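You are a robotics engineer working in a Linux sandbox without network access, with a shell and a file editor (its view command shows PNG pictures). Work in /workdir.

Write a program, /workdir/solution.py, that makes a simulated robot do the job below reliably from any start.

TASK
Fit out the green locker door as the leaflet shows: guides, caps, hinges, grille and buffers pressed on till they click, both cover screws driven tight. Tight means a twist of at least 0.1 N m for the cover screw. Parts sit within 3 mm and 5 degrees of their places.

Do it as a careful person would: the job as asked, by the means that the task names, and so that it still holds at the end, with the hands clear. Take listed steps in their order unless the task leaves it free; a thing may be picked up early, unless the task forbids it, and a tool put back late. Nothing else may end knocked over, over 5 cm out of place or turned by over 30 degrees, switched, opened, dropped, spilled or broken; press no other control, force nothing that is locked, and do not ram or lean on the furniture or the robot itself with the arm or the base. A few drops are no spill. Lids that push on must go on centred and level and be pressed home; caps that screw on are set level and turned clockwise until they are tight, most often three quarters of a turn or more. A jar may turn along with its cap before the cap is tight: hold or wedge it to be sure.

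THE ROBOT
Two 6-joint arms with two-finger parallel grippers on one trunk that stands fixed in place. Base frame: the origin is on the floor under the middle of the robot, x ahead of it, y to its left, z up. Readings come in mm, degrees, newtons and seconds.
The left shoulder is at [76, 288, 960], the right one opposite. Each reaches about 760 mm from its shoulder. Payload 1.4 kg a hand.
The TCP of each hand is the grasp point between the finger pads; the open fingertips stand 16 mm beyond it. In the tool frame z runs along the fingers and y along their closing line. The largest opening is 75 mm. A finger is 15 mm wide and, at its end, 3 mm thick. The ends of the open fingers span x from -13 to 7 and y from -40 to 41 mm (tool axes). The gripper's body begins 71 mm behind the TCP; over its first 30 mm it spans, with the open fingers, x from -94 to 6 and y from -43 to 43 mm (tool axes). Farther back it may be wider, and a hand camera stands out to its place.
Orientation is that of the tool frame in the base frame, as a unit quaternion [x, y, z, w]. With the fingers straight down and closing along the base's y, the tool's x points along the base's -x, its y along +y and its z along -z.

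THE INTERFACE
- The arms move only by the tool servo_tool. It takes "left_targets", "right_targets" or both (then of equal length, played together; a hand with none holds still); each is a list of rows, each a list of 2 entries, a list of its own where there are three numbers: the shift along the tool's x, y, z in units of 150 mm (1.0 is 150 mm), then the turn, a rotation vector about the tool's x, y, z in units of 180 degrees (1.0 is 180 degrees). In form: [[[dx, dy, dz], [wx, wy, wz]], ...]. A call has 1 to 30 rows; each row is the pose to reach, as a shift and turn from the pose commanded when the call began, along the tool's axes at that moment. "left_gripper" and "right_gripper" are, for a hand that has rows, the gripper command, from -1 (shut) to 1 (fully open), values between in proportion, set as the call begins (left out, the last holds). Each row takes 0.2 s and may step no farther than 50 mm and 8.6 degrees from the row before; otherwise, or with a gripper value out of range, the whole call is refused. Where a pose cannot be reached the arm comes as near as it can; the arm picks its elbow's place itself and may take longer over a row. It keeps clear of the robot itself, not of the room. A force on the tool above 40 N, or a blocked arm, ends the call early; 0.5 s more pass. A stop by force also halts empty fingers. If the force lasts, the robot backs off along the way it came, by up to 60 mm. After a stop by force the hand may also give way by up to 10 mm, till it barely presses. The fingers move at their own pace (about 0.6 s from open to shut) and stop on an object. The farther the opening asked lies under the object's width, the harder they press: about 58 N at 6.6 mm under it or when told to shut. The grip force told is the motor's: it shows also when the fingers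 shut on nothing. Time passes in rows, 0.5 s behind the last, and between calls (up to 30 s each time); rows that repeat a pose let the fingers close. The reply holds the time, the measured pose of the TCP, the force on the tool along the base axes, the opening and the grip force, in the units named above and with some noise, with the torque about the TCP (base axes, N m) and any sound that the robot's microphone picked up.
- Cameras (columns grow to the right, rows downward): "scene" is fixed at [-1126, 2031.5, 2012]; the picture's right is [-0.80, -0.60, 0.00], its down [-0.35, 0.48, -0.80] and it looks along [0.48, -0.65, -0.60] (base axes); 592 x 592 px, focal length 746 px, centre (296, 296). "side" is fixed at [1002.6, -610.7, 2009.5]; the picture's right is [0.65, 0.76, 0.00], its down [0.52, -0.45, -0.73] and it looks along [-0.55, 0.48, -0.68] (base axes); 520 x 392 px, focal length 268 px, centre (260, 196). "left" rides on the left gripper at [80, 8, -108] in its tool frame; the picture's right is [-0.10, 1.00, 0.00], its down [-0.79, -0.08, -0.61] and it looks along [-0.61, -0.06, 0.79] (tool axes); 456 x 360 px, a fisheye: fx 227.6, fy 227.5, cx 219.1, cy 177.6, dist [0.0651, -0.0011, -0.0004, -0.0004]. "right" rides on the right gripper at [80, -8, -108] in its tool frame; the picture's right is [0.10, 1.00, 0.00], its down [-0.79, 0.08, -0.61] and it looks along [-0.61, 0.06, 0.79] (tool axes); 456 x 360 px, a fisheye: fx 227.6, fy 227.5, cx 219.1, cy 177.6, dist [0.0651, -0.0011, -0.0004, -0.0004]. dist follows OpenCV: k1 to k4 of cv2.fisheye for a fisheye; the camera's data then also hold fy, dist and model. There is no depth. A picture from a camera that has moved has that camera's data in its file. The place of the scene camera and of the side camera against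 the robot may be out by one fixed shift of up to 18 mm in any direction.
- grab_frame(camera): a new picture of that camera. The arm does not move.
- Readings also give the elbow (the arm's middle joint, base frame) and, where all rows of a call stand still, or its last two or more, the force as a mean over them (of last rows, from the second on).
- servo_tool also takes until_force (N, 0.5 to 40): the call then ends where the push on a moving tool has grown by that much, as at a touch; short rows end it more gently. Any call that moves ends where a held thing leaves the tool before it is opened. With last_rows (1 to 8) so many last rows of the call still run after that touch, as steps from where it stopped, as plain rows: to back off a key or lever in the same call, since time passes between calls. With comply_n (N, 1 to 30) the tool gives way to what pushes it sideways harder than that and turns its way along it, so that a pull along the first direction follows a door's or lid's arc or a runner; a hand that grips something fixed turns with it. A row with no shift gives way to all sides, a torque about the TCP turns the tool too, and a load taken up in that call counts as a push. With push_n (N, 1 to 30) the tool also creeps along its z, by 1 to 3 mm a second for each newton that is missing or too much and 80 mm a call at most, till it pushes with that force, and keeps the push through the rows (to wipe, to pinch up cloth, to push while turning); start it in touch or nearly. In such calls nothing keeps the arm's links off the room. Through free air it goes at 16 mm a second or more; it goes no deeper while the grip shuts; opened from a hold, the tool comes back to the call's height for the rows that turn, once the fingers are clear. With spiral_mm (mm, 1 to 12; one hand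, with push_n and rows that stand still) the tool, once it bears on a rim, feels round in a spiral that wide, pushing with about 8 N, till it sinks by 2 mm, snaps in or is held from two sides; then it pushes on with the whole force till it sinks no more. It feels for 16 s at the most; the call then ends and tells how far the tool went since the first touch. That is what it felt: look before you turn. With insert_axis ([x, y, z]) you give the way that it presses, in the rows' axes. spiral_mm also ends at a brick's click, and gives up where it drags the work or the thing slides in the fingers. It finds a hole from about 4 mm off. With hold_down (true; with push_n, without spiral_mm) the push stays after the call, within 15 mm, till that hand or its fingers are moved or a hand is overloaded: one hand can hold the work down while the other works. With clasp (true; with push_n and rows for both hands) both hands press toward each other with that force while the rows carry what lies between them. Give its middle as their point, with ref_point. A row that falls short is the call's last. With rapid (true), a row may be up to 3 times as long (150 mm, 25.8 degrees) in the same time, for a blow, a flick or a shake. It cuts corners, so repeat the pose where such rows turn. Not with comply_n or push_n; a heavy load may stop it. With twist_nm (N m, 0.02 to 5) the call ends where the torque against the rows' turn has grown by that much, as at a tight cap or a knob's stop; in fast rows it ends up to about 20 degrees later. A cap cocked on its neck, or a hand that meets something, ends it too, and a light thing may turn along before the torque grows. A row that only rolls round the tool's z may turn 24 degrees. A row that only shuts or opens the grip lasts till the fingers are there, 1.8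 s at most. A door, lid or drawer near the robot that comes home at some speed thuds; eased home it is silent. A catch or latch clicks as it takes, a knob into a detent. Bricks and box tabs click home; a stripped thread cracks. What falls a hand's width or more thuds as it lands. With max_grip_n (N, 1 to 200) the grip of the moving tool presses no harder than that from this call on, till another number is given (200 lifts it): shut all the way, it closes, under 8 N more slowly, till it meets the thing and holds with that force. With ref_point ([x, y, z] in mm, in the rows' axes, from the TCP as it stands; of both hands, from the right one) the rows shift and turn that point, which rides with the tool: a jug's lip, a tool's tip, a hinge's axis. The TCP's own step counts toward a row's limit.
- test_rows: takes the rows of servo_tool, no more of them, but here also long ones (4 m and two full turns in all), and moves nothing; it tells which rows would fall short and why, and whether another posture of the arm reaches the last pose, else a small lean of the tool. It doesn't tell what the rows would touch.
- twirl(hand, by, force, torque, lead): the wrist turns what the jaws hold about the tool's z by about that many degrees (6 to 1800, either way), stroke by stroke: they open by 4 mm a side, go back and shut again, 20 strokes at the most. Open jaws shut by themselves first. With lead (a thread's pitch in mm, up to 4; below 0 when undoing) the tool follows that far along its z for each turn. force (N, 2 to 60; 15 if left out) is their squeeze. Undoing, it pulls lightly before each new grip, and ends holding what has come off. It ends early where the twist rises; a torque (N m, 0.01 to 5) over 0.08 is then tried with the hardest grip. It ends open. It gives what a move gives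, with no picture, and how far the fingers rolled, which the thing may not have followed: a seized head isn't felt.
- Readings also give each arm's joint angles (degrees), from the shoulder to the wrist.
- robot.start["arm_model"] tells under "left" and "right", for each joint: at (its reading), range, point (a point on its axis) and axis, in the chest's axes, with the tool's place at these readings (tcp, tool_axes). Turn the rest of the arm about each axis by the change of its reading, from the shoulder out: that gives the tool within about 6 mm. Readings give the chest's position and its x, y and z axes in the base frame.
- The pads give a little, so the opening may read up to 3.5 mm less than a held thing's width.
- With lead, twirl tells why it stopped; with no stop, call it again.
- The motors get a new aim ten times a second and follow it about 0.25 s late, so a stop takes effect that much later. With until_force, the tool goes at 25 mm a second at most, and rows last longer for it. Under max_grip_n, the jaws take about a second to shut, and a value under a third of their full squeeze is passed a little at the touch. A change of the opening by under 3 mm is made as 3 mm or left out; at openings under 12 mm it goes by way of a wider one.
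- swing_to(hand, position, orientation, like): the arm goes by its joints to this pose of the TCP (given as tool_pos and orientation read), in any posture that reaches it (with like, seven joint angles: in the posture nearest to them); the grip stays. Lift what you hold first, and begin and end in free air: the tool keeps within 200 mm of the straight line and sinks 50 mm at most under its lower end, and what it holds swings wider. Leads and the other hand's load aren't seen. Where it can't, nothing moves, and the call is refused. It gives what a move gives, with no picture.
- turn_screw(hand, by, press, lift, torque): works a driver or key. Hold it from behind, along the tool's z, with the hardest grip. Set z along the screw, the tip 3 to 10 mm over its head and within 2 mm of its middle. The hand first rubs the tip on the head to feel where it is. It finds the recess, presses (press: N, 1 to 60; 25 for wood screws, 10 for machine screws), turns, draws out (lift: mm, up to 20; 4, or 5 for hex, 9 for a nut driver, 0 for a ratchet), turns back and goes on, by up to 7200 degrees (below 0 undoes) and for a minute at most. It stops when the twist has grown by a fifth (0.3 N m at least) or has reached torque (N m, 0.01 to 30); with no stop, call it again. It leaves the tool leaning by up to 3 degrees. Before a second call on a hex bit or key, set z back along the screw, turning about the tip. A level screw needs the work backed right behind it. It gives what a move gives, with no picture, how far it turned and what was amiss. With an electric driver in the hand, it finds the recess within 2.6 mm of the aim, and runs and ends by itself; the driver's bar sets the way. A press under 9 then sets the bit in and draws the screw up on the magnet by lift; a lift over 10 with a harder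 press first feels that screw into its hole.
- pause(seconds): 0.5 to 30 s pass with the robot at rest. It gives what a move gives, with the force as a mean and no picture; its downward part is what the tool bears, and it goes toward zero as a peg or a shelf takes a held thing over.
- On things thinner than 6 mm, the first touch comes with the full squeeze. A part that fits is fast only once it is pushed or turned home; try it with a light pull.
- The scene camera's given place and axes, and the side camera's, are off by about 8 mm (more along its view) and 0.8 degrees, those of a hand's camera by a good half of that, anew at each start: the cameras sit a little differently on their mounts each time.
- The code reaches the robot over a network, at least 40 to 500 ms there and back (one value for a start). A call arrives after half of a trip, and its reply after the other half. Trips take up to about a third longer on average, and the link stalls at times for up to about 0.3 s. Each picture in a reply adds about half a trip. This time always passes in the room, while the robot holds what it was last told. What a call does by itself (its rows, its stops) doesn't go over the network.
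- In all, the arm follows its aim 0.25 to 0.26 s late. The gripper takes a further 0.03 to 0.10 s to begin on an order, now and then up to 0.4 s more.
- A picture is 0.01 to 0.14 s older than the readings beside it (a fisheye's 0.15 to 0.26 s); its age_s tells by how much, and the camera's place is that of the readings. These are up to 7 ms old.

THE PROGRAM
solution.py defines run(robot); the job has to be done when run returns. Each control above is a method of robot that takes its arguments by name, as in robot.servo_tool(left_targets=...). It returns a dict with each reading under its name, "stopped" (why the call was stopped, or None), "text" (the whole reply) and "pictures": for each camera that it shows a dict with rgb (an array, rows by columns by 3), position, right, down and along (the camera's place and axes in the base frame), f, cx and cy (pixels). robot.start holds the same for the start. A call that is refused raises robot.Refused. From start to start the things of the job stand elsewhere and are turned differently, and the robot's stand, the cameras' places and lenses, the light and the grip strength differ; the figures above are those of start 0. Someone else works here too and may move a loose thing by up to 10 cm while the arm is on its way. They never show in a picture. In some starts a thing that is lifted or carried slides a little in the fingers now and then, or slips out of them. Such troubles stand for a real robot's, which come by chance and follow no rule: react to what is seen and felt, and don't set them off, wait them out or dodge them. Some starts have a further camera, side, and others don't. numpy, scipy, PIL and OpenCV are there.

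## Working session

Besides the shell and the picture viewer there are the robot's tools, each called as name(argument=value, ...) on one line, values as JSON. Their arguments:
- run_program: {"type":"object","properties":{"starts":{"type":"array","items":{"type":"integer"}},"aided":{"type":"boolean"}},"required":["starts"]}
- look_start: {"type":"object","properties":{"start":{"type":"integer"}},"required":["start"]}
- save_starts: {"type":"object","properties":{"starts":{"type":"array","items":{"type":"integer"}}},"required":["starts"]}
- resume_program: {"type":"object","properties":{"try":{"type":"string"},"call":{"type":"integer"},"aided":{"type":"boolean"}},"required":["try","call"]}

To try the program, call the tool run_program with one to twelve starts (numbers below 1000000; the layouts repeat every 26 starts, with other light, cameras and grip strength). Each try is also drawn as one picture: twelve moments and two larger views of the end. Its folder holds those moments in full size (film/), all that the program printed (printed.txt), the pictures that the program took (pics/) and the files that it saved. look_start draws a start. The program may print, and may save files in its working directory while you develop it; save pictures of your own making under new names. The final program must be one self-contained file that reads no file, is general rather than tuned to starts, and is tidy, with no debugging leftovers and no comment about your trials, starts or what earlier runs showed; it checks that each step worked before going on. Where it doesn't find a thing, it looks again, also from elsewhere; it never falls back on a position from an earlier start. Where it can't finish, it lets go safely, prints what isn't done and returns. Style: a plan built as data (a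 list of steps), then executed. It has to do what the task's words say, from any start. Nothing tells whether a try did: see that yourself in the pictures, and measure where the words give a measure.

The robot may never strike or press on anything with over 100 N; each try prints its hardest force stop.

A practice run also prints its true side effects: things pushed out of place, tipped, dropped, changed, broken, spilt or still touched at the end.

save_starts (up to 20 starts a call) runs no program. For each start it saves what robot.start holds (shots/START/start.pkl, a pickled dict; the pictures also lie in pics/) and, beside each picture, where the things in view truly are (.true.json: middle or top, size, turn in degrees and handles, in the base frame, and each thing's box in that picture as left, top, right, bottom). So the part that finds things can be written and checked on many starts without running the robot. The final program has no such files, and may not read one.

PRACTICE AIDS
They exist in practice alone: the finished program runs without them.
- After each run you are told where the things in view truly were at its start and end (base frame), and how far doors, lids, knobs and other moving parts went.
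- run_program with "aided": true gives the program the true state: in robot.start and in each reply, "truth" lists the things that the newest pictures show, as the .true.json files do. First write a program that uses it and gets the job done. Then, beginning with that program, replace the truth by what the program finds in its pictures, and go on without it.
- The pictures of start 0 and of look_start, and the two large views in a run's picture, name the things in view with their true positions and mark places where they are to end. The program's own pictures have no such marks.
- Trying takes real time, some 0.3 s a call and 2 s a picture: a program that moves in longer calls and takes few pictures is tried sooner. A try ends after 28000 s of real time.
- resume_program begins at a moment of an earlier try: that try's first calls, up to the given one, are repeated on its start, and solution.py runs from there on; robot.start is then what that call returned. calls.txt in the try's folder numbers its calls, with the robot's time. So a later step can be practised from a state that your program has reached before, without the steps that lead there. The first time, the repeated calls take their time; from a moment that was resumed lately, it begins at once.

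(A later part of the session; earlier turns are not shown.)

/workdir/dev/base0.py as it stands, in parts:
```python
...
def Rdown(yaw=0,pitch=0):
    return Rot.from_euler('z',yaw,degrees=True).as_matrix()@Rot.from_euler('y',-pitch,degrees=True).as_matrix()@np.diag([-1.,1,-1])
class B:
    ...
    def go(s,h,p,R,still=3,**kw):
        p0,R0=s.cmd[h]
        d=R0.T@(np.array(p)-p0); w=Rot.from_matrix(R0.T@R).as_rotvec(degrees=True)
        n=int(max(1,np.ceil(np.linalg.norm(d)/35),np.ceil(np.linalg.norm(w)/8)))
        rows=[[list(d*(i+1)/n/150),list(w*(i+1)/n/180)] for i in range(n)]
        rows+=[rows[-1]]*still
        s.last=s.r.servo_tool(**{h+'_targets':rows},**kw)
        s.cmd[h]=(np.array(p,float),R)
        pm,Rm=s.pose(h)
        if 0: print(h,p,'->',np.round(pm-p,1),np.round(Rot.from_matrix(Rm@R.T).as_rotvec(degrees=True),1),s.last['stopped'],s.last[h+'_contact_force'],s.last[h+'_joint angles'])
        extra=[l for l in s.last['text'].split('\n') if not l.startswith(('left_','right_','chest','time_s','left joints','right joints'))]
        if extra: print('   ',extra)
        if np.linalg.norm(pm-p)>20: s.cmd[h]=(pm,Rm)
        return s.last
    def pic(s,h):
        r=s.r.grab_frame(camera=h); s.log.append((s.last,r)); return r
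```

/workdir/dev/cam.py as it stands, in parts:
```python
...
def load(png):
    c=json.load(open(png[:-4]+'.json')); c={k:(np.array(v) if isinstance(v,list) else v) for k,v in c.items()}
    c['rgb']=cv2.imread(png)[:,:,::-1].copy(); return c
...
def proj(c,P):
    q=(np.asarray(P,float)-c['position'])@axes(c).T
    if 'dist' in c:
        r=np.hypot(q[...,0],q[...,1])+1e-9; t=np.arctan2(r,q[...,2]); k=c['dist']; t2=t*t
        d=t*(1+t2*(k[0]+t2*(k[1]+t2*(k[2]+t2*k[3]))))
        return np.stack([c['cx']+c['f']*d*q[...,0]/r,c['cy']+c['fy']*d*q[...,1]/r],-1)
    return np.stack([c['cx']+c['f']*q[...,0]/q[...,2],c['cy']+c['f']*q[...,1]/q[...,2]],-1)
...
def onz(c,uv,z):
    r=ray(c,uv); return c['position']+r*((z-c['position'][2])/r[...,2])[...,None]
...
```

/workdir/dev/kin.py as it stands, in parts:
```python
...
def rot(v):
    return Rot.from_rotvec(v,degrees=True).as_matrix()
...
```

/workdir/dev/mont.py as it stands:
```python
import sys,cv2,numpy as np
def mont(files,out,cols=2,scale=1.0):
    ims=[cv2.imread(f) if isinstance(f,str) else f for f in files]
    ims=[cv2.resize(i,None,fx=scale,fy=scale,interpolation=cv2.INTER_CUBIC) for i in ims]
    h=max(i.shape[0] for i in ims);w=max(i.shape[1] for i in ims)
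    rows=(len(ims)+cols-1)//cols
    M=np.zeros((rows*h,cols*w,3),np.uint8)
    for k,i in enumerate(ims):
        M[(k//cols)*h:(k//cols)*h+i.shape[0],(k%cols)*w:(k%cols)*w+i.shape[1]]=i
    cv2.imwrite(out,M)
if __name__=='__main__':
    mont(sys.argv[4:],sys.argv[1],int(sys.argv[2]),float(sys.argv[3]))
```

View /workdir/v/a.png

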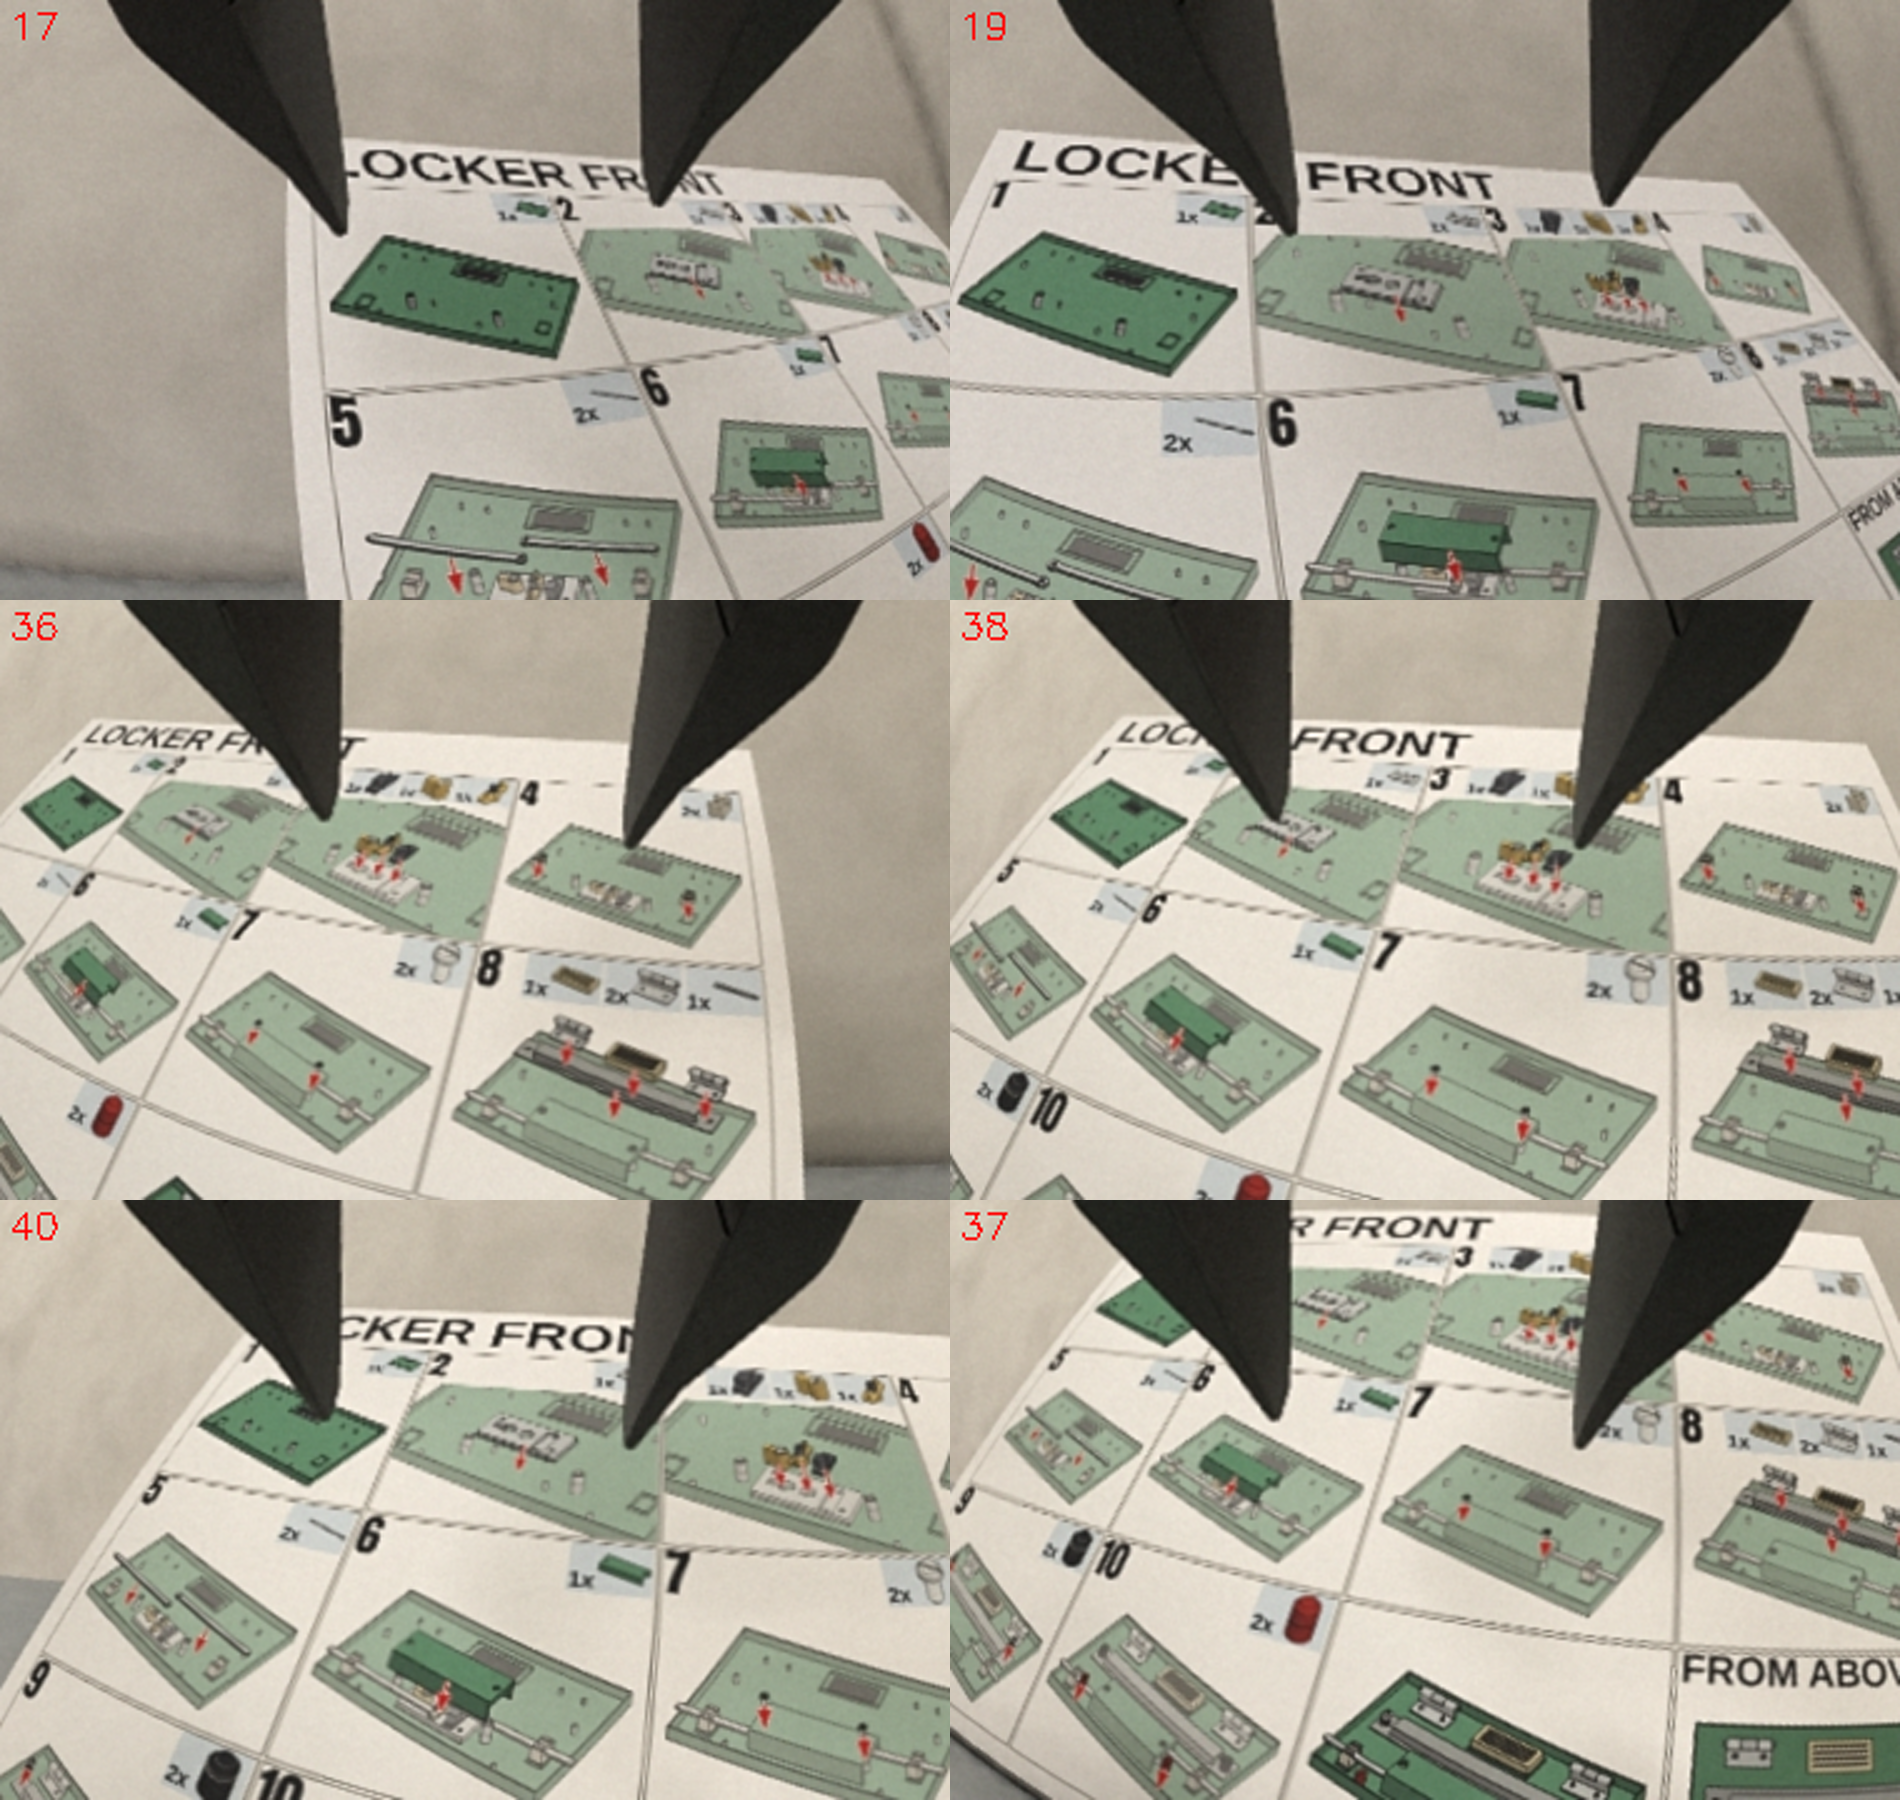

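```bash
cd /workdir
cat > dev/ba0.py <<'E'
import sys,glob; sys.path.insert(0,'dev')
from cam import *
from kin import rot
from scipy.optimize import least_squares
np.set_printoptions(precision=1,suppress=True,linewidth=150)
fs=sorted(glob.glob('runs/006_start9/pics/*t.png'))[2:]
def uv(i,X,Y):
    if i<29: x=(X%896)*1824/1792;y=(Y%511)*2080/2044
    else: x=X%912;y=Y%520
    return np.array([455-((x+.5)/2-.5),359-((y+.5)/2-.5+100)])
O={14:dict(FL=(105,1801),FR=(556,1603),NR=(811,1775),pL=(360,1981),pR=(637,1796),hLL=(181,1817),hLR=(233,1795),hRL=(502,1667),hRR=(538,1652),sL=(161,1912),lL=(414,1923),lR=(606,1871),bR=(725,1830),gNL=(329,1780),gFR=(427,1685),gNR=(456,1715),gFL=(304,1745),srNL=(689,1768),srFR=(676,1724),srFL=(651,1739),srNR=(711,1749)),
12:dict(NL=(245,1512),FR=(806,1072),pL=(582,1297),pR=(883,1241),lL=(635,1279),lR=(833,1308),bL=(482,1454),sL=(364,1186),hLL=(406,1123),hLR=(465,1120),hRL=(752,1106),hRR=(788,1104),sR=(860,1148),slFL=(345,1358),slFR=(407,1357),slNR=(409,1445),slNL=(343,1446),barrel=(183,1212),nL1=(267,1366),nL0=(257,1410),BFL=(8,1158)),
32:dict(FL=(1031,563),pL=(951,753),pR=(1251,835),lL=(1037,765),lR=(1171,882),bR=(1349,997),sL=(977,646),hLL=(1054,602),hLR=(1090,603),hRL=(1387,633),hRR=(1448,639),srFL=(1437,819),srFR=(1493,820),srNR=(1496,904),srNL=(1432,901),nR1=(1571,832),nR0=(1576,872)),
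0:dict(NL=(657,357),FL=(562,35),pL=(812,204),bL=(770,300),slFL=(671,248),slFR=(708,246),slNR=(725,300),slNL=(685,304),eyeA=(258,326),eyeB=(165,325),barrel=(515,145),cA=(393,429),cB=(601,482),stL=(735,465),gNL=(738,88),gNR=(823,88),gFR=(809,56),hRL=(851,72),hRR=(874,71),fA=(529,307),fB=(521,241)),
1:dict(NL=(1566,186),pL=(1708,61),bL=(1675,149),eyeA=(1119,165),eyeB=(1022,176),cA=(1257,265),cB=(1506,325),stL=(1659,320),BNL=(922,453),labA=(933,412),labB=(1140,483)),
3:dict(NL=(1585,948),FL=(1448,524),pL=(1768,730),bL=(1718,856),slFL=(1590,791),slFR=(1640,787),slNR=(1661,861),slNL=(1606,869),eyeA=(1053,888),eyeB=(957,877),barrel=(1385,658),gNL=(1665,591),gNR=(1757,589),gFR=(1724,552),gFL=(1641,550),nL1=(1546,822),nL0=(1551,852),fA=(1398,881),fB=(1386,790)),
13:dict(NL=(1195,1241),pL=(1422,1112),pR=(1661,1102),bL=(1356,1207),bR=(1727,1171),lL=(1466,1123),lR=(1622,1147),cA=(973,1288),cB=(1097,1351),stL=(1263,1379),eyeA=(928,1220),sL=(1278,1076),sR=(1671,1065)),
21:dict(NR=(224,339),FL=(52,40),pR=(105,197),bR=(141,282),stR=(161,427),srFL=(221,196),srFR=(246,198),srNR=(227,239),srNL=(198,234),gNL=(108,85),gNR=(180,87),gFR=(198,59),gFL=(133,57),holdA=(303,446),holdB=(413,470),lL=(42,174),lR=(88,229),hLL=(64,70),hLR=(84,69),BFR=(680,48)),
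22:dict(NR=(1163,196),pR=(1047,89),pL=(920,87),bR=(1065,167),stR=(1057,311),holdA=(1251,312),holdB=(1396,331),cov=(1613,355),lR=(1010,127),lL=(966,96),BNR=(1790,472)),
23:dict(NR=(235,980),FR=(398,565),FL=(38,559),pR=(65,743),bR=(102,873),srFL=(222,753),srFR=(267,756),srNR=(240,822),srNL=(193,816),gNL=(92,611),gNR=(189,615),gFR=(210,584),gFL=(125,580),lR=(33,781),nR1=(309,773),nR0=(299,804),cov2=(765,780),BFR=(784,613)),
26:dict(NR=(938,1383),cov2=(1360,1265),holdB=(996,1520),sR=(1044,1164),hRL=(1046,1117),hRR=(1074,1119),gNL=(927,1129),gNR=(994,1132),gFR=(1018,1103),gFL=(954,1100)),
33:dict(NL=(6,1180),pL=(153,1111),pR=(378,1128),bR=(437,1225),bL=(89,1177),stR=(511,1403),holdA=(724,1373),holdB=(826,1373),sR=(534,1091),sL=(152,1067),cov2=(858,1164),srNL=(495,1183),srNR=(534,1187)),
8:dict(eyeA=(561,315),eyeB=(401,329),cA=(775,412),barrel=(761,120),FL=(730,50),BFL=(374,70),sL=(835,114),hLL=(799,79),hLR=(829,78)),
11:dict(FL=(1221,837),FR=(1738,655),hLL=(1392,879),hLR=(1479,842),hRL=(1733,709),hRR=(1753,695),gNL=(1622,828),gNR=(1726,759),gFR=(1662,727),gFL=(1548,778)),
31:dict(FR=(671,886),FL=(14,684),hRL=(346,922),hRR=(469,965),hLR=(18,749),gNL=(24,812),gNR=(158,908),gFR=(249,837),gFL=(104,769)),
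}
O[12].pop('BFL');O[21].pop('BFR')
C={i:load(fs[i]) for i in O}
names=sorted({n for o in O.values() for n in o})
known=dict(eyeA=(404.5,325,768),eyeB=(404.5,375,768))
cnt={n:sum(n in o for o in O.values()) for n in names}
P0={n:np.mean([onz(C[i],uv(i,*o[n]),765) for i,o in O.items() if n in o],0) for n in names}
ids=list(O)
def cam(i,x):
    c=dict(C[i]);R=rot(x[:3]);c['position']=c['position']+x[3:]
    for k in('right','down','along'):c[k]=R@c[k]
    return c
def res(x):
    X=x[:6*len(ids)].reshape(-1,6);P=dict(zip(names,x[6*len(ids):].reshape(-1,3)));r=[]
    for k,i in enumerate(ids):
        c=cam(i,X[k]);r.append((proj(c,[P[n] for n in O[i]])-[uv(i,*p) for p in O[i].values()]).ravel()/.7)
        r.append(X[k]/[4,4,4,10,10,10])
    for n,p in known.items(): r.append((P[n]-p)*2)
    r.append((P['stL']+P['stR'])/2-[323,-20,754]);r.append([(P['stL'][0]-323)*2,(P['stR'][0]-323)*2,(P['stL'][2]-754)*2,(P['stR'][2]-754)*2])
    r.append((P['cA']+P['cB'])/2-[345,225,762]);r.append([P['barrel'][2]-778,P['barrel'][0]-490,(P['FL'][2]-P['NL'][2])*3,(P['FR'][2]-P['NR'][2])*3])
    r.append([(P[n][2]-752)*2 for n in('BNL','BNR','BFL','BFR','labA','labB')]);r.append([P['cov'][2]-785])
    return np.concatenate(r)
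s=least_squares(res,np.concatenate([np.zeros(6*len(ids))]+[P0[n] for n in names]),loss='soft_l1',max_nfev=40)
X=s.x[:6*len(ids)].reshape(-1,6);P=dict(zip(names,s.x[6*len(ids):].reshape(-1,3)))
print(np.median(np.abs(s.fun)))
for i,x in zip(ids,X):print(i,x)
for n in names:print(n,cnt[n],P[n]-[323,-20,752],end=' | ')
pickle.dump(({i:x for i,x in zip(ids,X)},P),open('dev/ba0.pkl','wb'))
E
python3 dev/ba0.py
```

```text
0.31786654577564155
14 [ 1.1 -0.9  0.9  3.4 -2.  -6.2]
12 [ 0.8 -0.2  0.7  4.5  0.3 -7.1]
32 [ -1.3   2.1   1.2   5.8 -11.1   1.6]
0 [ 1.2 -0.8  0.7  2.2 -2.3 -6.1]
1 [ 1.  -0.6  0.9  3.2  0.2 -6.8]
3 [ 1.2 -0.6  0.7  3.6 -1.9 -6.6]
13 [ 0.8 -0.3  0.7  5.2  1.2 -6.5]
21 [ 0.6  0.8  0.8  0.8 -2.7 -3. ]
22 [ 0.9  1.6  1.8  8.7 -5.7 -6. ]
23 [-1.3  2.   1.2  3.8 -6.4  6.2]
26 [ -0.1   1.8   3.   -3.6 -29.2  17.7]
33 [ -0.9   3.    1.5   8.9 -11.9   4.1]
8 [ 1.2 -0.6  1.3  2.7 -2.5 -3.4]
11 [ 0.3 -0.5  0.8  5.8 -2.8 -5.2]
31 [ -0.9   1.8   1.7   4.8 -10.6  -2.7]
BFL 1 [303.3 427.8  -0. ] | BFR 1 [ 305.6 -441.7   -0. ] | BNL 1 [-38.3 426.7  -0. ] | BNR 1 [ -34.3 -404.9    0. ] | FL 9 [271.4 168.8  17.4] | FR 5 [ 270.4 -171.    16.8] | NL 6 [ 52.8 170.4  17.4] | NR 5 [  50.9 -171.2   16.8] | bL 6 [ 69.3 103.4  12. ] | bR 7 [  68.7 -103.2   11.4] | barrel 4 [165.9 219.3  26.2] | cA 4 [ 37.5 285.   10. ] | cB 3 [  7.6 205.2  10.2] | cov 1 [  -2.9 -323.4   33. ] | cov2 3 [ 148.5 -355.2   13.5] | eyeA 5 [ 81.7 344.8  16. ] | eyeB 4 [ 81.5 395.1  16. ] | fA 2 [ 82.7 224.5  18.5] | fB 2 [108.1 225.6  31.9] | gFL 7 [258.7  41.    4.9] | gFR 8 [257.6 -44.8   5. ] | gNL 8 [219.9  40.8   4.9] | gNR 8 [220.2 -44.7   5.2] | hLL 6 [240.  123.8   8.7] | hLR 7 [240.1  91.5   8.6] | hRL 7 [239.  -93.9   8.3] | hRR 7 [ 238.3 -125.8    8.7] | holdA 3 [  12.2 -220.    12. ] | holdB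 4 [  11.  -265.9   15.5] | lL 6 [122.7  39.8  13.3] | lR 7 [ 92.4 -40.2  13.3] | labA 1 [-21.  424.3  -0. ] | labB 1 [-34.4 326.1  -0. ] | nL0 2 [ 85.3 172.   14.5] | nL1 2 [ 99.  170.3  15.5] | nR0 2 [ 113.5 -171.8   16.9] | nR1 2 [ 127.3 -171.1   17.8] | pL 9 [107.   68.3  32.2] | pR 8 [106.1 -68.4  32.3] | sL 6 [184.2 142.   15.4] | sR 4 [ 183.6 -143.6   13.5] | slFL 3 [107.  146.    7.3] | slFR 3 [104.8 124.4   8.4] | slNL 3 [ 77.5 146.6   2.3] | slNR 3 [ 75.3 125.    5.9] | srFL 4 [ 134.9 -124.9    6. ] | srFR 4 [ 135.8 -145.8    7.5] | srNL 5 [ 104.3 -125.2    6.2] | srNR 5 [ 105.3 -146.4    6.8] | stL 3 [ -0.2 142.5   2. ] | stR 3 [   0. -142.    2.] | 
```

```bash
cd /workdir; cat > solution.py <<'E'
import sys; sys.path.insert(0,'/workdir/dev')
from base0 import *
import kin
def run(robot):
    t0=time.time()
    b=B(robot)
    for h,y in(('left',400),('right',-400)):
        b.go(h,[560,y,1050],Rdown(0,60))
        for g in (1,0.3,-0.4,-1):
            b.go(h,[560,y,1050],Rdown(0,60),still=5,**{h+'_gripper':g}); b.pic(h)
    pickle.dump(b.log,open('log.pkl','wb'))
    print(t0%1000,time.time()%1000)
E
sed -i "s/'chest','time_s'/'chest','head','time_s'/" dev/base0.py
```

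```text
(no output)
```

run_program(starts=[0,1,2,3,4,5])

```text
start 0: the program ran to its end; ended at 23 s after 18 calls; force stops 0; side effects: none; picture: runs/007_start0/film.png
truly, at the start (base frame, mm): lock case middle [354.0, 146.0, 757.0], turned -13.0 degrees; latch follower middle [545.0, 84.0, 766.0], turned -88.0 degrees; profile barrel middle [482.0, 75.0, 765.0], turned -8.0 degrees; dead bolt middle [560.0, 127.0, 764.0], turned -110.0 degrees; flat latch rod middle [540.0, 225.0, 766.0], turned 0.0 degrees; flat latch rod middle [540.0, 275.0, 766.0], turned 0.0 degrees; green lock cover middle [349.0, -482.0, 762.0], turned -90.0 degrees; door stiffener middle [373.0, -120.0, 760.0], turned -90.0 degrees; rod guide middle [493.0, 329.0, 748.0], turned 72.0 degrees; push cap middle [730.0, -86.0, 748.0], turned 99.0 degrees; door buffer middle [691.0, -327.0, 751.0], turned -7.0 degrees; clip-on hinge middle [334.0, -360.0, 765.0], turned -80.0 degrees; cover screw middle [390.0, -314.0, 756.0], turned -70.0 degrees; rod guide middle [435.0, 121.0, 760.0], turned 31.0 degrees; door buffer middle [609.0, -318.0, 759.0], turned 138.0 degrees; clip-on hinge middle [487.0, -459.0, 765.0], turned 134.0 degrees
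truly, at the end (base frame, mm): lock case middle [354.0, 146.0, 757.0], turned -13.0 degrees; latch follower middle [545.0, 84.0, 766.0], turned -88.0 degrees; profile barrel middle [482.0, 75.0, 765.0], turned -8.0 degrees; dead bolt middle [560.0, 127.0, 764.0], turned -110.0 degrees; flat latch rod middle [540.0, 225.0, 766.0], turned 0.0 degrees; flat latch rod middle [540.0, 275.0, 766.0], turned 0.0 degrees; green lock cover middle [349.0, -482.0, 762.0], turned -90.0 degrees; door stiffener middle [373.0, -120.0, 760.0], turned -90.0 degrees; rod guide middle [493.0, 329.0, 748.0], turned 72.0 degrees; push cap middle [730.0, -86.0, 748.0], turned 99.0 degrees; door buffer middle [691.0, -327.0, 751.0], turned -7.0 degrees; clip-on hinge middle [334.0, -360.0, 765.0], turned -80.0 degrees; rod guide middle [435.0, 121.0, 760.0], turned 31.0 degrees; push cap middle [694.0, -366.0, 748.0], turned 84.0 degrees; door buffer middle [609.0, -318.0, 759.0], turned 138.0 degrees; clip-on hinge middle [487.0, -459.0, 765.0], turned 134.0 degrees
81.57324647903442 92.15101456642151

start 1: the program ran to its end; ended at 32 s after 18 calls; force stops 0; side effects: none; picture: runs/007_start1/film.png
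truly, at the start (base frame, mm): lock case middle [357.0, 257.0, 757.0], turned -150.0 degrees; latch follower middle [583.0, 472.0, 755.0], turned -149.0 degrees; profile barrel middle [455.0, 332.0, 765.0], turned -161.0 degrees; dead bolt middle [574.0, 245.0, 764.0], turned -168.0 degrees; flat latch rod middle [540.0, 375.0, 766.0], turned 0.0 degrees; flat latch rod middle [540.0, 425.0, 766.0], turned 0.0 degrees; green lock cover middle [440.0, -305.0, 768.0], turned 0.0 degrees; door stiffener middle [373.0, 30.0, 760.0], turned -90.0 degrees; rod guide middle [465.0, 482.0, 748.0], turned 4.0 degrees; push cap middle [580.0, -192.0, 761.0], turned -90.0 degrees; door buffer middle [674.0, -260.0, 759.0], turned 84.0 degrees; clip-on hinge middle [322.0, -182.0, 753.0], turned -87.0 degrees; cover screw middle [367.0, -151.0, 756.0], turned 109.0 degrees; rod guide middle [518.0, 271.0, 760.0], turned 116.0 degrees; door buffer middle [618.0, -223.0, 759.0], turned -121.0 degrees; clip-on hinge middle [483.0, -183.0, 765.0], turned -19.0 degrees
truly, at the end (base frame, mm): lock case middle [357.0, 257.0, 757.0], turned -150.0 degrees; latch follower middle [583.0, 472.0, 755.0], turned -149.0 degrees; profile barrel middle [455.0, 332.0, 765.0], turned -161.0 degrees; dead bolt middle [574.0, 245.0, 764.0], turned -168.0 degrees; flat latch rod middle [540.0, 375.0, 766.0], turned 0.0 degrees; flat latch rod middle [540.0, 425.0, 766.0], turned 0.0 degrees; green lock cover middle [440.0, -305.0, 768.0], turned 0.0 degrees; door stiffener middle [373.0, 30.0, 760.0], turned -90.0 degrees; rod guide middle [465.0, 482.0, 748.0], turned 4.0 degrees; door buffer middle [674.0, -260.0, 759.0], turned 84.0 degrees; clip-on hinge middle [322.0, -182.0, 753.0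], turned -87.0 degrees; rod guide middle [518.0, 271.0, 760.0], turned 116.0 degrees; push cap middle [700.0, -33.0, 748.0], turned -87.0 degrees; door buffer middle [618.0, -223.0, 759.0], turned -121.0 degrees; clip-on hinge middle [483.0, -183.0, 765.0], turned -19.0 degrees; cover screw middle [616.0, -362.0, 756.0], turned -155.0 degrees
62.676210165023804 77.91493391990662

start 2: the program ran to its end; ended at 24 s after 18 calls; force stops 0; side effects: none; picture: runs/007_start2/film.png
truly, at the start (base frame, mm): lock case middle [380.0, 116.0, 757.0], turned 85.0 degrees; latch follower middle [348.0, 221.0, 766.0], turned 169.0 degrees; profile barrel middle [404.0, 272.0, 765.0], turned -133.0 degrees; dead bolt middle [650.0, 114.0, 764.0], turned 82.0 degrees; flat latch rod middle [540.0, 225.0, 766.0], turned 0.0 degrees; flat latch rod middle [540.0, 275.0, 766.0], turned 0.0 degrees; green lock cover middle [431.0, -386.0, 768.0], turned -101.0 degrees; door stiffener middle [373.0, -120.0, 760.0], turned -90.0 degrees; rod guide middle [623.0, 327.0, 754.0], turned 53.0 degrees; push cap middle [617.0, -412.0, 761.0], turned 14.0 degrees; door buffer middle [667.0, -292.0, 759.0], turned 172.0 degrees; clip-on hinge middle [327.0, -365.0, 763.0], turned 15.0 degrees; cover screw middle [387.0, -519.0, 756.0], turned -125.0 degrees; rod guide middle [399.0, 218.0, 760.0], turned -114.0 degrees; push cap middle [671.0, -362.0, 761.0], turned -127.0 degrees; door buffer middle [666.0, -319.0, 759.0], turned 97.0 degrees
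truly, at the end (base frame, mm): lock case middle [380.0, 116.0, 757.0], turned 85.0 degrees; dead bolt middle [650.0, 114.0, 764.0], turned 82.0 degrees; flat latch rod middle [540.0, 225.0, 766.0], turned 0.0 degrees; flat latch rod middle [540.0, 275.0, 766.0], turned 0.0 degrees; green lock cover middle [431.0, -386.0, 768.0], turned -101.0 degrees; door stiffener middle [373.0, -120.0, 760.0], turned -90.0 degrees; rod guide middle [623.0, 327.0, 754.0], turned 53.0 degrees; push cap middle [617.0, -412.0, 761.0], turned 14.0 degrees; door buffer middle [667.0, -292.0, 759.0], turned 172.0 degrees; clip-on hinge middle [327.0, -365.0, 763.0], turned 15.0 degrees; push cap middle [671.0, -362.0, 761.0], turned -127.0 degrees; door buffer middle [666.0, -319.0, 759.0], turned 97.0 degrees; clip-on hinge middle [515.0, -365.0, 765.0], turned -90.0 degrees; vent grille middle [600.0, -455.0, 760.0], turned 0.0 degrees; amber screwdriver middle [517.0, -522.0, 772.0], turned 0.0 degrees; green locker door middle [535.0, -120.0, 769.0], turned -90.0 degrees
61.56130790710449 74.40175914764404

start 3: the program ran to its end; ended at 22 s after 18 calls; force stops 0; side effects: none; picture: runs/007_start3/film.png
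truly, at the start (base frame, mm): lock case middle [353.0, 212.0, 757.0], turned -96.0 degrees; latch follower middle [444.0, 250.0, 766.0], turned -145.0 degrees; profile barrel middle [387.0, 304.0, 765.0], turned -77.0 degrees; dead bolt middle [575.0, 212.0, 764.0], turned 146.0 degrees; flat latch rod middle [540.0, 325.0, 766.0], turned 0.0 degrees; flat latch rod middle [540.0, 375.0, 766.0], turned 0.0 degrees; green lock cover middle [351.0, -385.0, 762.0], turned 89.0 degrees; door stiffener middle [373.0, -20.0, 760.0], turned -90.0 degrees; rod guide middle [522.0, 419.0, 754.0], turned 121.0 degrees; push cap middle [673.0, -122.0, 761.0], turned 91.0 degrees; door buffer middle [656.0, -243.0, 759.0], turned 110.0 degrees; clip-on hinge middle [628.0, -350.0, 765.0], turned 108.0 degrees; cover screw middle [433.0, -214.0, 756.0], turned -90.0 degrees; rod guide middle [394.0, 364.0, 760.0], turned -147.0 degrees; push cap middle [730.0, -307.0, 748.0], turned -91.0 degrees; door buffer middle [587.0, -212.0, 759.0], turned 96.0 degrees
truly, at the end (base frame, mm): lock case middle [353.0, 212.0, 757.0], turned -96.0 degrees; latch follower middle [444.0, 250.0, 766.0], turned -145.0 degrees; profile barrel middle [387.0, 304.0, 765.0], turned -77.0 degrees; dead bolt middle [575.0, 212.0, 764.0], turned 146.0 degrees; flat latch rod middle [540.0, 325.0, 766.0], turned 0.0 degrees; flat latch rod middle [540.0, 375.0, 766.0], turned 0.0 degrees; green lock cover middle [351.0, -385.0, 762.0], turned 89.0 degrees; door stiffener middle [373.0, -20.0, 760.0], turned -90.0 degrees; rod guide middle [522.0, 419.0, 754.0], turned 121.0 degrees; push cap middle [673.0, -122.0, 761.0], turned 91.0 degrees; door buffer middle [656.0, -243.0, 759.0], turned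 110.0 degrees; clip-on hinge middle [628.0, -350.0, 765.0], turned 108.0 degrees; rod guide middle [394.0, 364.0, 760.0], turned -147.0 degrees; push cap middle [730.0, -307.0, 748.0], turned -91.0 degrees; door buffer middle [587.0, -212.0, 759.0], turned 96.0 degrees; clip-on hinge middle [335.0, -224.0, 765.0], turned -44.0 degrees
83.43746423721313 93.14489364624023

start 4: the program ran to its end; ended at 22 s after 18 calls; force stops 0; side effects: none; picture: runs/007_start4/film.png
truly, at the start (base frame, mm): lock case middle [367.0, 172.0, 757.0], turned -54.0 degrees; latch follower middle [322.0, 84.0, 755.0], turned -127.0 degrees; profile barrel middle [468.0, 145.0, 765.0], turned 95.0 degrees; dead bolt middle [576.0, 138.0, 764.0], turned -5.0 degrees; flat latch rod middle [540.0, 225.0, 766.0], turned 0.0 degrees; flat latch rod middle [540.0, 275.0, 766.0], turned 0.0 degrees; green lock cover middle [440.0, -455.0, 768.0], turned 0.0 degrees; door stiffener middle [373.0, -120.0, 760.0], turned -90.0 degrees; rod guide middle [588.0, 324.0, 753.0], turned 84.0 degrees; push cap middle [665.0, -334.0, 761.0], turned 134.0 degrees; door buffer middle [675.0, -379.0, 759.0], turned -24.0 degrees; clip-on hinge middle [453.0, -365.0, 765.0], turned -90.0 degrees; cover screw middle [321.0, -382.0, 744.0], turned 156.0 degrees; rod guide middle [540.0, 165.0, 765.0], turned -90.0 degrees; push cap middle [600.0, -340.0, 761.0], turned 97.0 degrees; door buffer middle [604.0, -427.0, 759.0], turned 164.0 degrees
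truly, at the end (base frame, mm): lock case middle [367.0, 172.0, 757.0], turned -54.0 degrees; latch follower middle [322.0, 84.0, 755.0], turned -127.0 degrees; profile barrel middle [468.0, 145.0, 765.0], turned 95.0 degrees; dead bolt middle [576.0, 138.0, 764.0], turned -5.0 degrees; flat latch rod middle [540.0, 225.0, 766.0], turned 0.0 degrees; flat latch rod middle [540.0, 275.0, 766.0], turned 0.0 degrees; green lock cover middle [440.0, -455.0, 768.0], turned 0.0 degrees; door stiffener middle [373.0, -120.0, 760.0], turned -90.0 degrees; rod guide middle [588.0, 324.0, 753.0], turned 84.0 degrees; push cap middle [665.0, -334.0, 761.0], turned 134.0 degrees; door buffer middle [675.0, -379.0, 759.0], turned -24.0 degrees; clip-on hinge middle [453.0, -365.0, 765.0], turned -90.0 degrees; rod guide middle [540.0, 165.0, 765.0], turned -90.0 degrees; push cap middle [600.0, -340.0, 761.0], turned 97.0 degrees; door buffer middle [604.0, -427.0, 759.0], turned 164.0 degrees; clip-on hinge middle [525.0, -363.0, 765.0], turned 19.0 degrees
58.05722212791443 69.72134399414062

start 5: the program ran to its end; ended at 30 s after 18 calls; force stops 0; side effects: none; picture: runs/007_start5/film.png
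truly, at the start (base frame, mm): lock case middle [345.0, 225.0, 757.0], turned -90.0 degrees; latch follower middle [352.0, 377.0, 766.0], turned 104.0 degrees; profile barrel middle [289.0, 185.0, 765.0], turned -60.0 degrees; dead bolt middle [616.0, 176.0, 764.0], turned -96.0 degrees; flat latch rod middle [490.0, 325.0, 766.0], turned 0.0 degrees; flat latch rod middle [490.0, 375.0, 766.0], turned 0.0 degrees; green lock cover middle [390.0, -355.0, 768.0], turned 0.0 degrees; door stiffener middle [323.0, -20.0, 760.0], turned -90.0 degrees; rod guide middle [478.0, 182.0, 760.0], turned -31.0 degrees; push cap middle [551.0, -331.0, 761.0], turned -64.0 degrees; door buffer middle [617.0, -224.0, 759.0], turned -57.0 degrees; clip-on hinge middle [403.0, -265.0, 765.0], turned -90.0 degrees; cover screw middle [365.0, -288.0, 756.0], turned 96.0 degrees; rod guide middle [434.0, 434.0, 753.0], turned 57.0 degrees; push cap middle [551.0, -296.0, 761.0], turned 107.0 degrees; door buffer middle [591.0, -259.0, 759.0], turned -62.0 degrees
truly, at the end (base frame, mm): lock case middle [345.0, 225.0, 757.0], turned -90.0 degrees; latch follower middle [352.0, 377.0, 766.0], turned 104.0 degrees; dead bolt middle [616.0, 176.0, 764.0], turned -96.0 degrees; flat latch rod middle [490.0, 325.0, 766.0], turned 0.0 degrees; flat latch rod middle [490.0, 375.0, 766.0], turned 0.0 degrees; green lock cover middle [390.0, -355.0, 768.0], turned 0.0 degrees; door stiffener middle [323.0, -20.0, 760.0], turned -90.0 degrees; rod guide middle [478.0, 182.0, 760.0], turned -31.0 degrees; door buffer middle [617.0, -224.0, 759.0], turned -57.0 degrees; clip-on hinge middle [403.0, -265.0, 765.0], turned -90.0 degrees; rod guide middle [434.0, 434.0, 753.0], turned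 57.0 degrees; door buffer middle [591.0, -259.0, 759.0], turned -62.0 degrees; clip-on hinge middle [474.0, -254.0, 765.0], turned 42.0 degrees; vent grille middle [631.0, -357.0, 759.0], turned -178.0 degrees; amber screwdriver middle [467.0, -422.0, 772.0], turned 0.0 degrees
61.53351426124573 76.35834288597107
```

```bash
cd /workdir; ls runs
```

```text
002_start1
004_start0
005_start0
006_start9
007_start0
007_start1
007_start2
007_start3
007_start4
007_start5
```

```bash
cd /workdir
python3 - <<'E'
import sys,glob,pickle; sys.path.insert(0,'dev')
from mont import *
L=pickle.load(open('runs/007_start3/log.pkl','rb'))
ims=[]
for r,p in L:
    h=list(p['pictures'])[0]; print(h,r[h+'_finger_gap'],end=' ')
    im=p['pictures'][h]['rgb'][130:,60:400,::-1]; im=(255*(im/255.)**.5).astype(np.uint8); ims.append(im)
def grid(im):
    im=cv2.resize(im,None,fx=2.6,fy=2.6,interpolation=cv2.INTER_CUBIC)
    return im
mont([grid(ims[i]) for i in (0,4,1,5,3,7)],'v/a.png',2,1)
E
```

```text
left 75.0 left 49.0 left 23.0 left 0.0 right 75.0 right 49.0 right 23.0 right 0.0 
```

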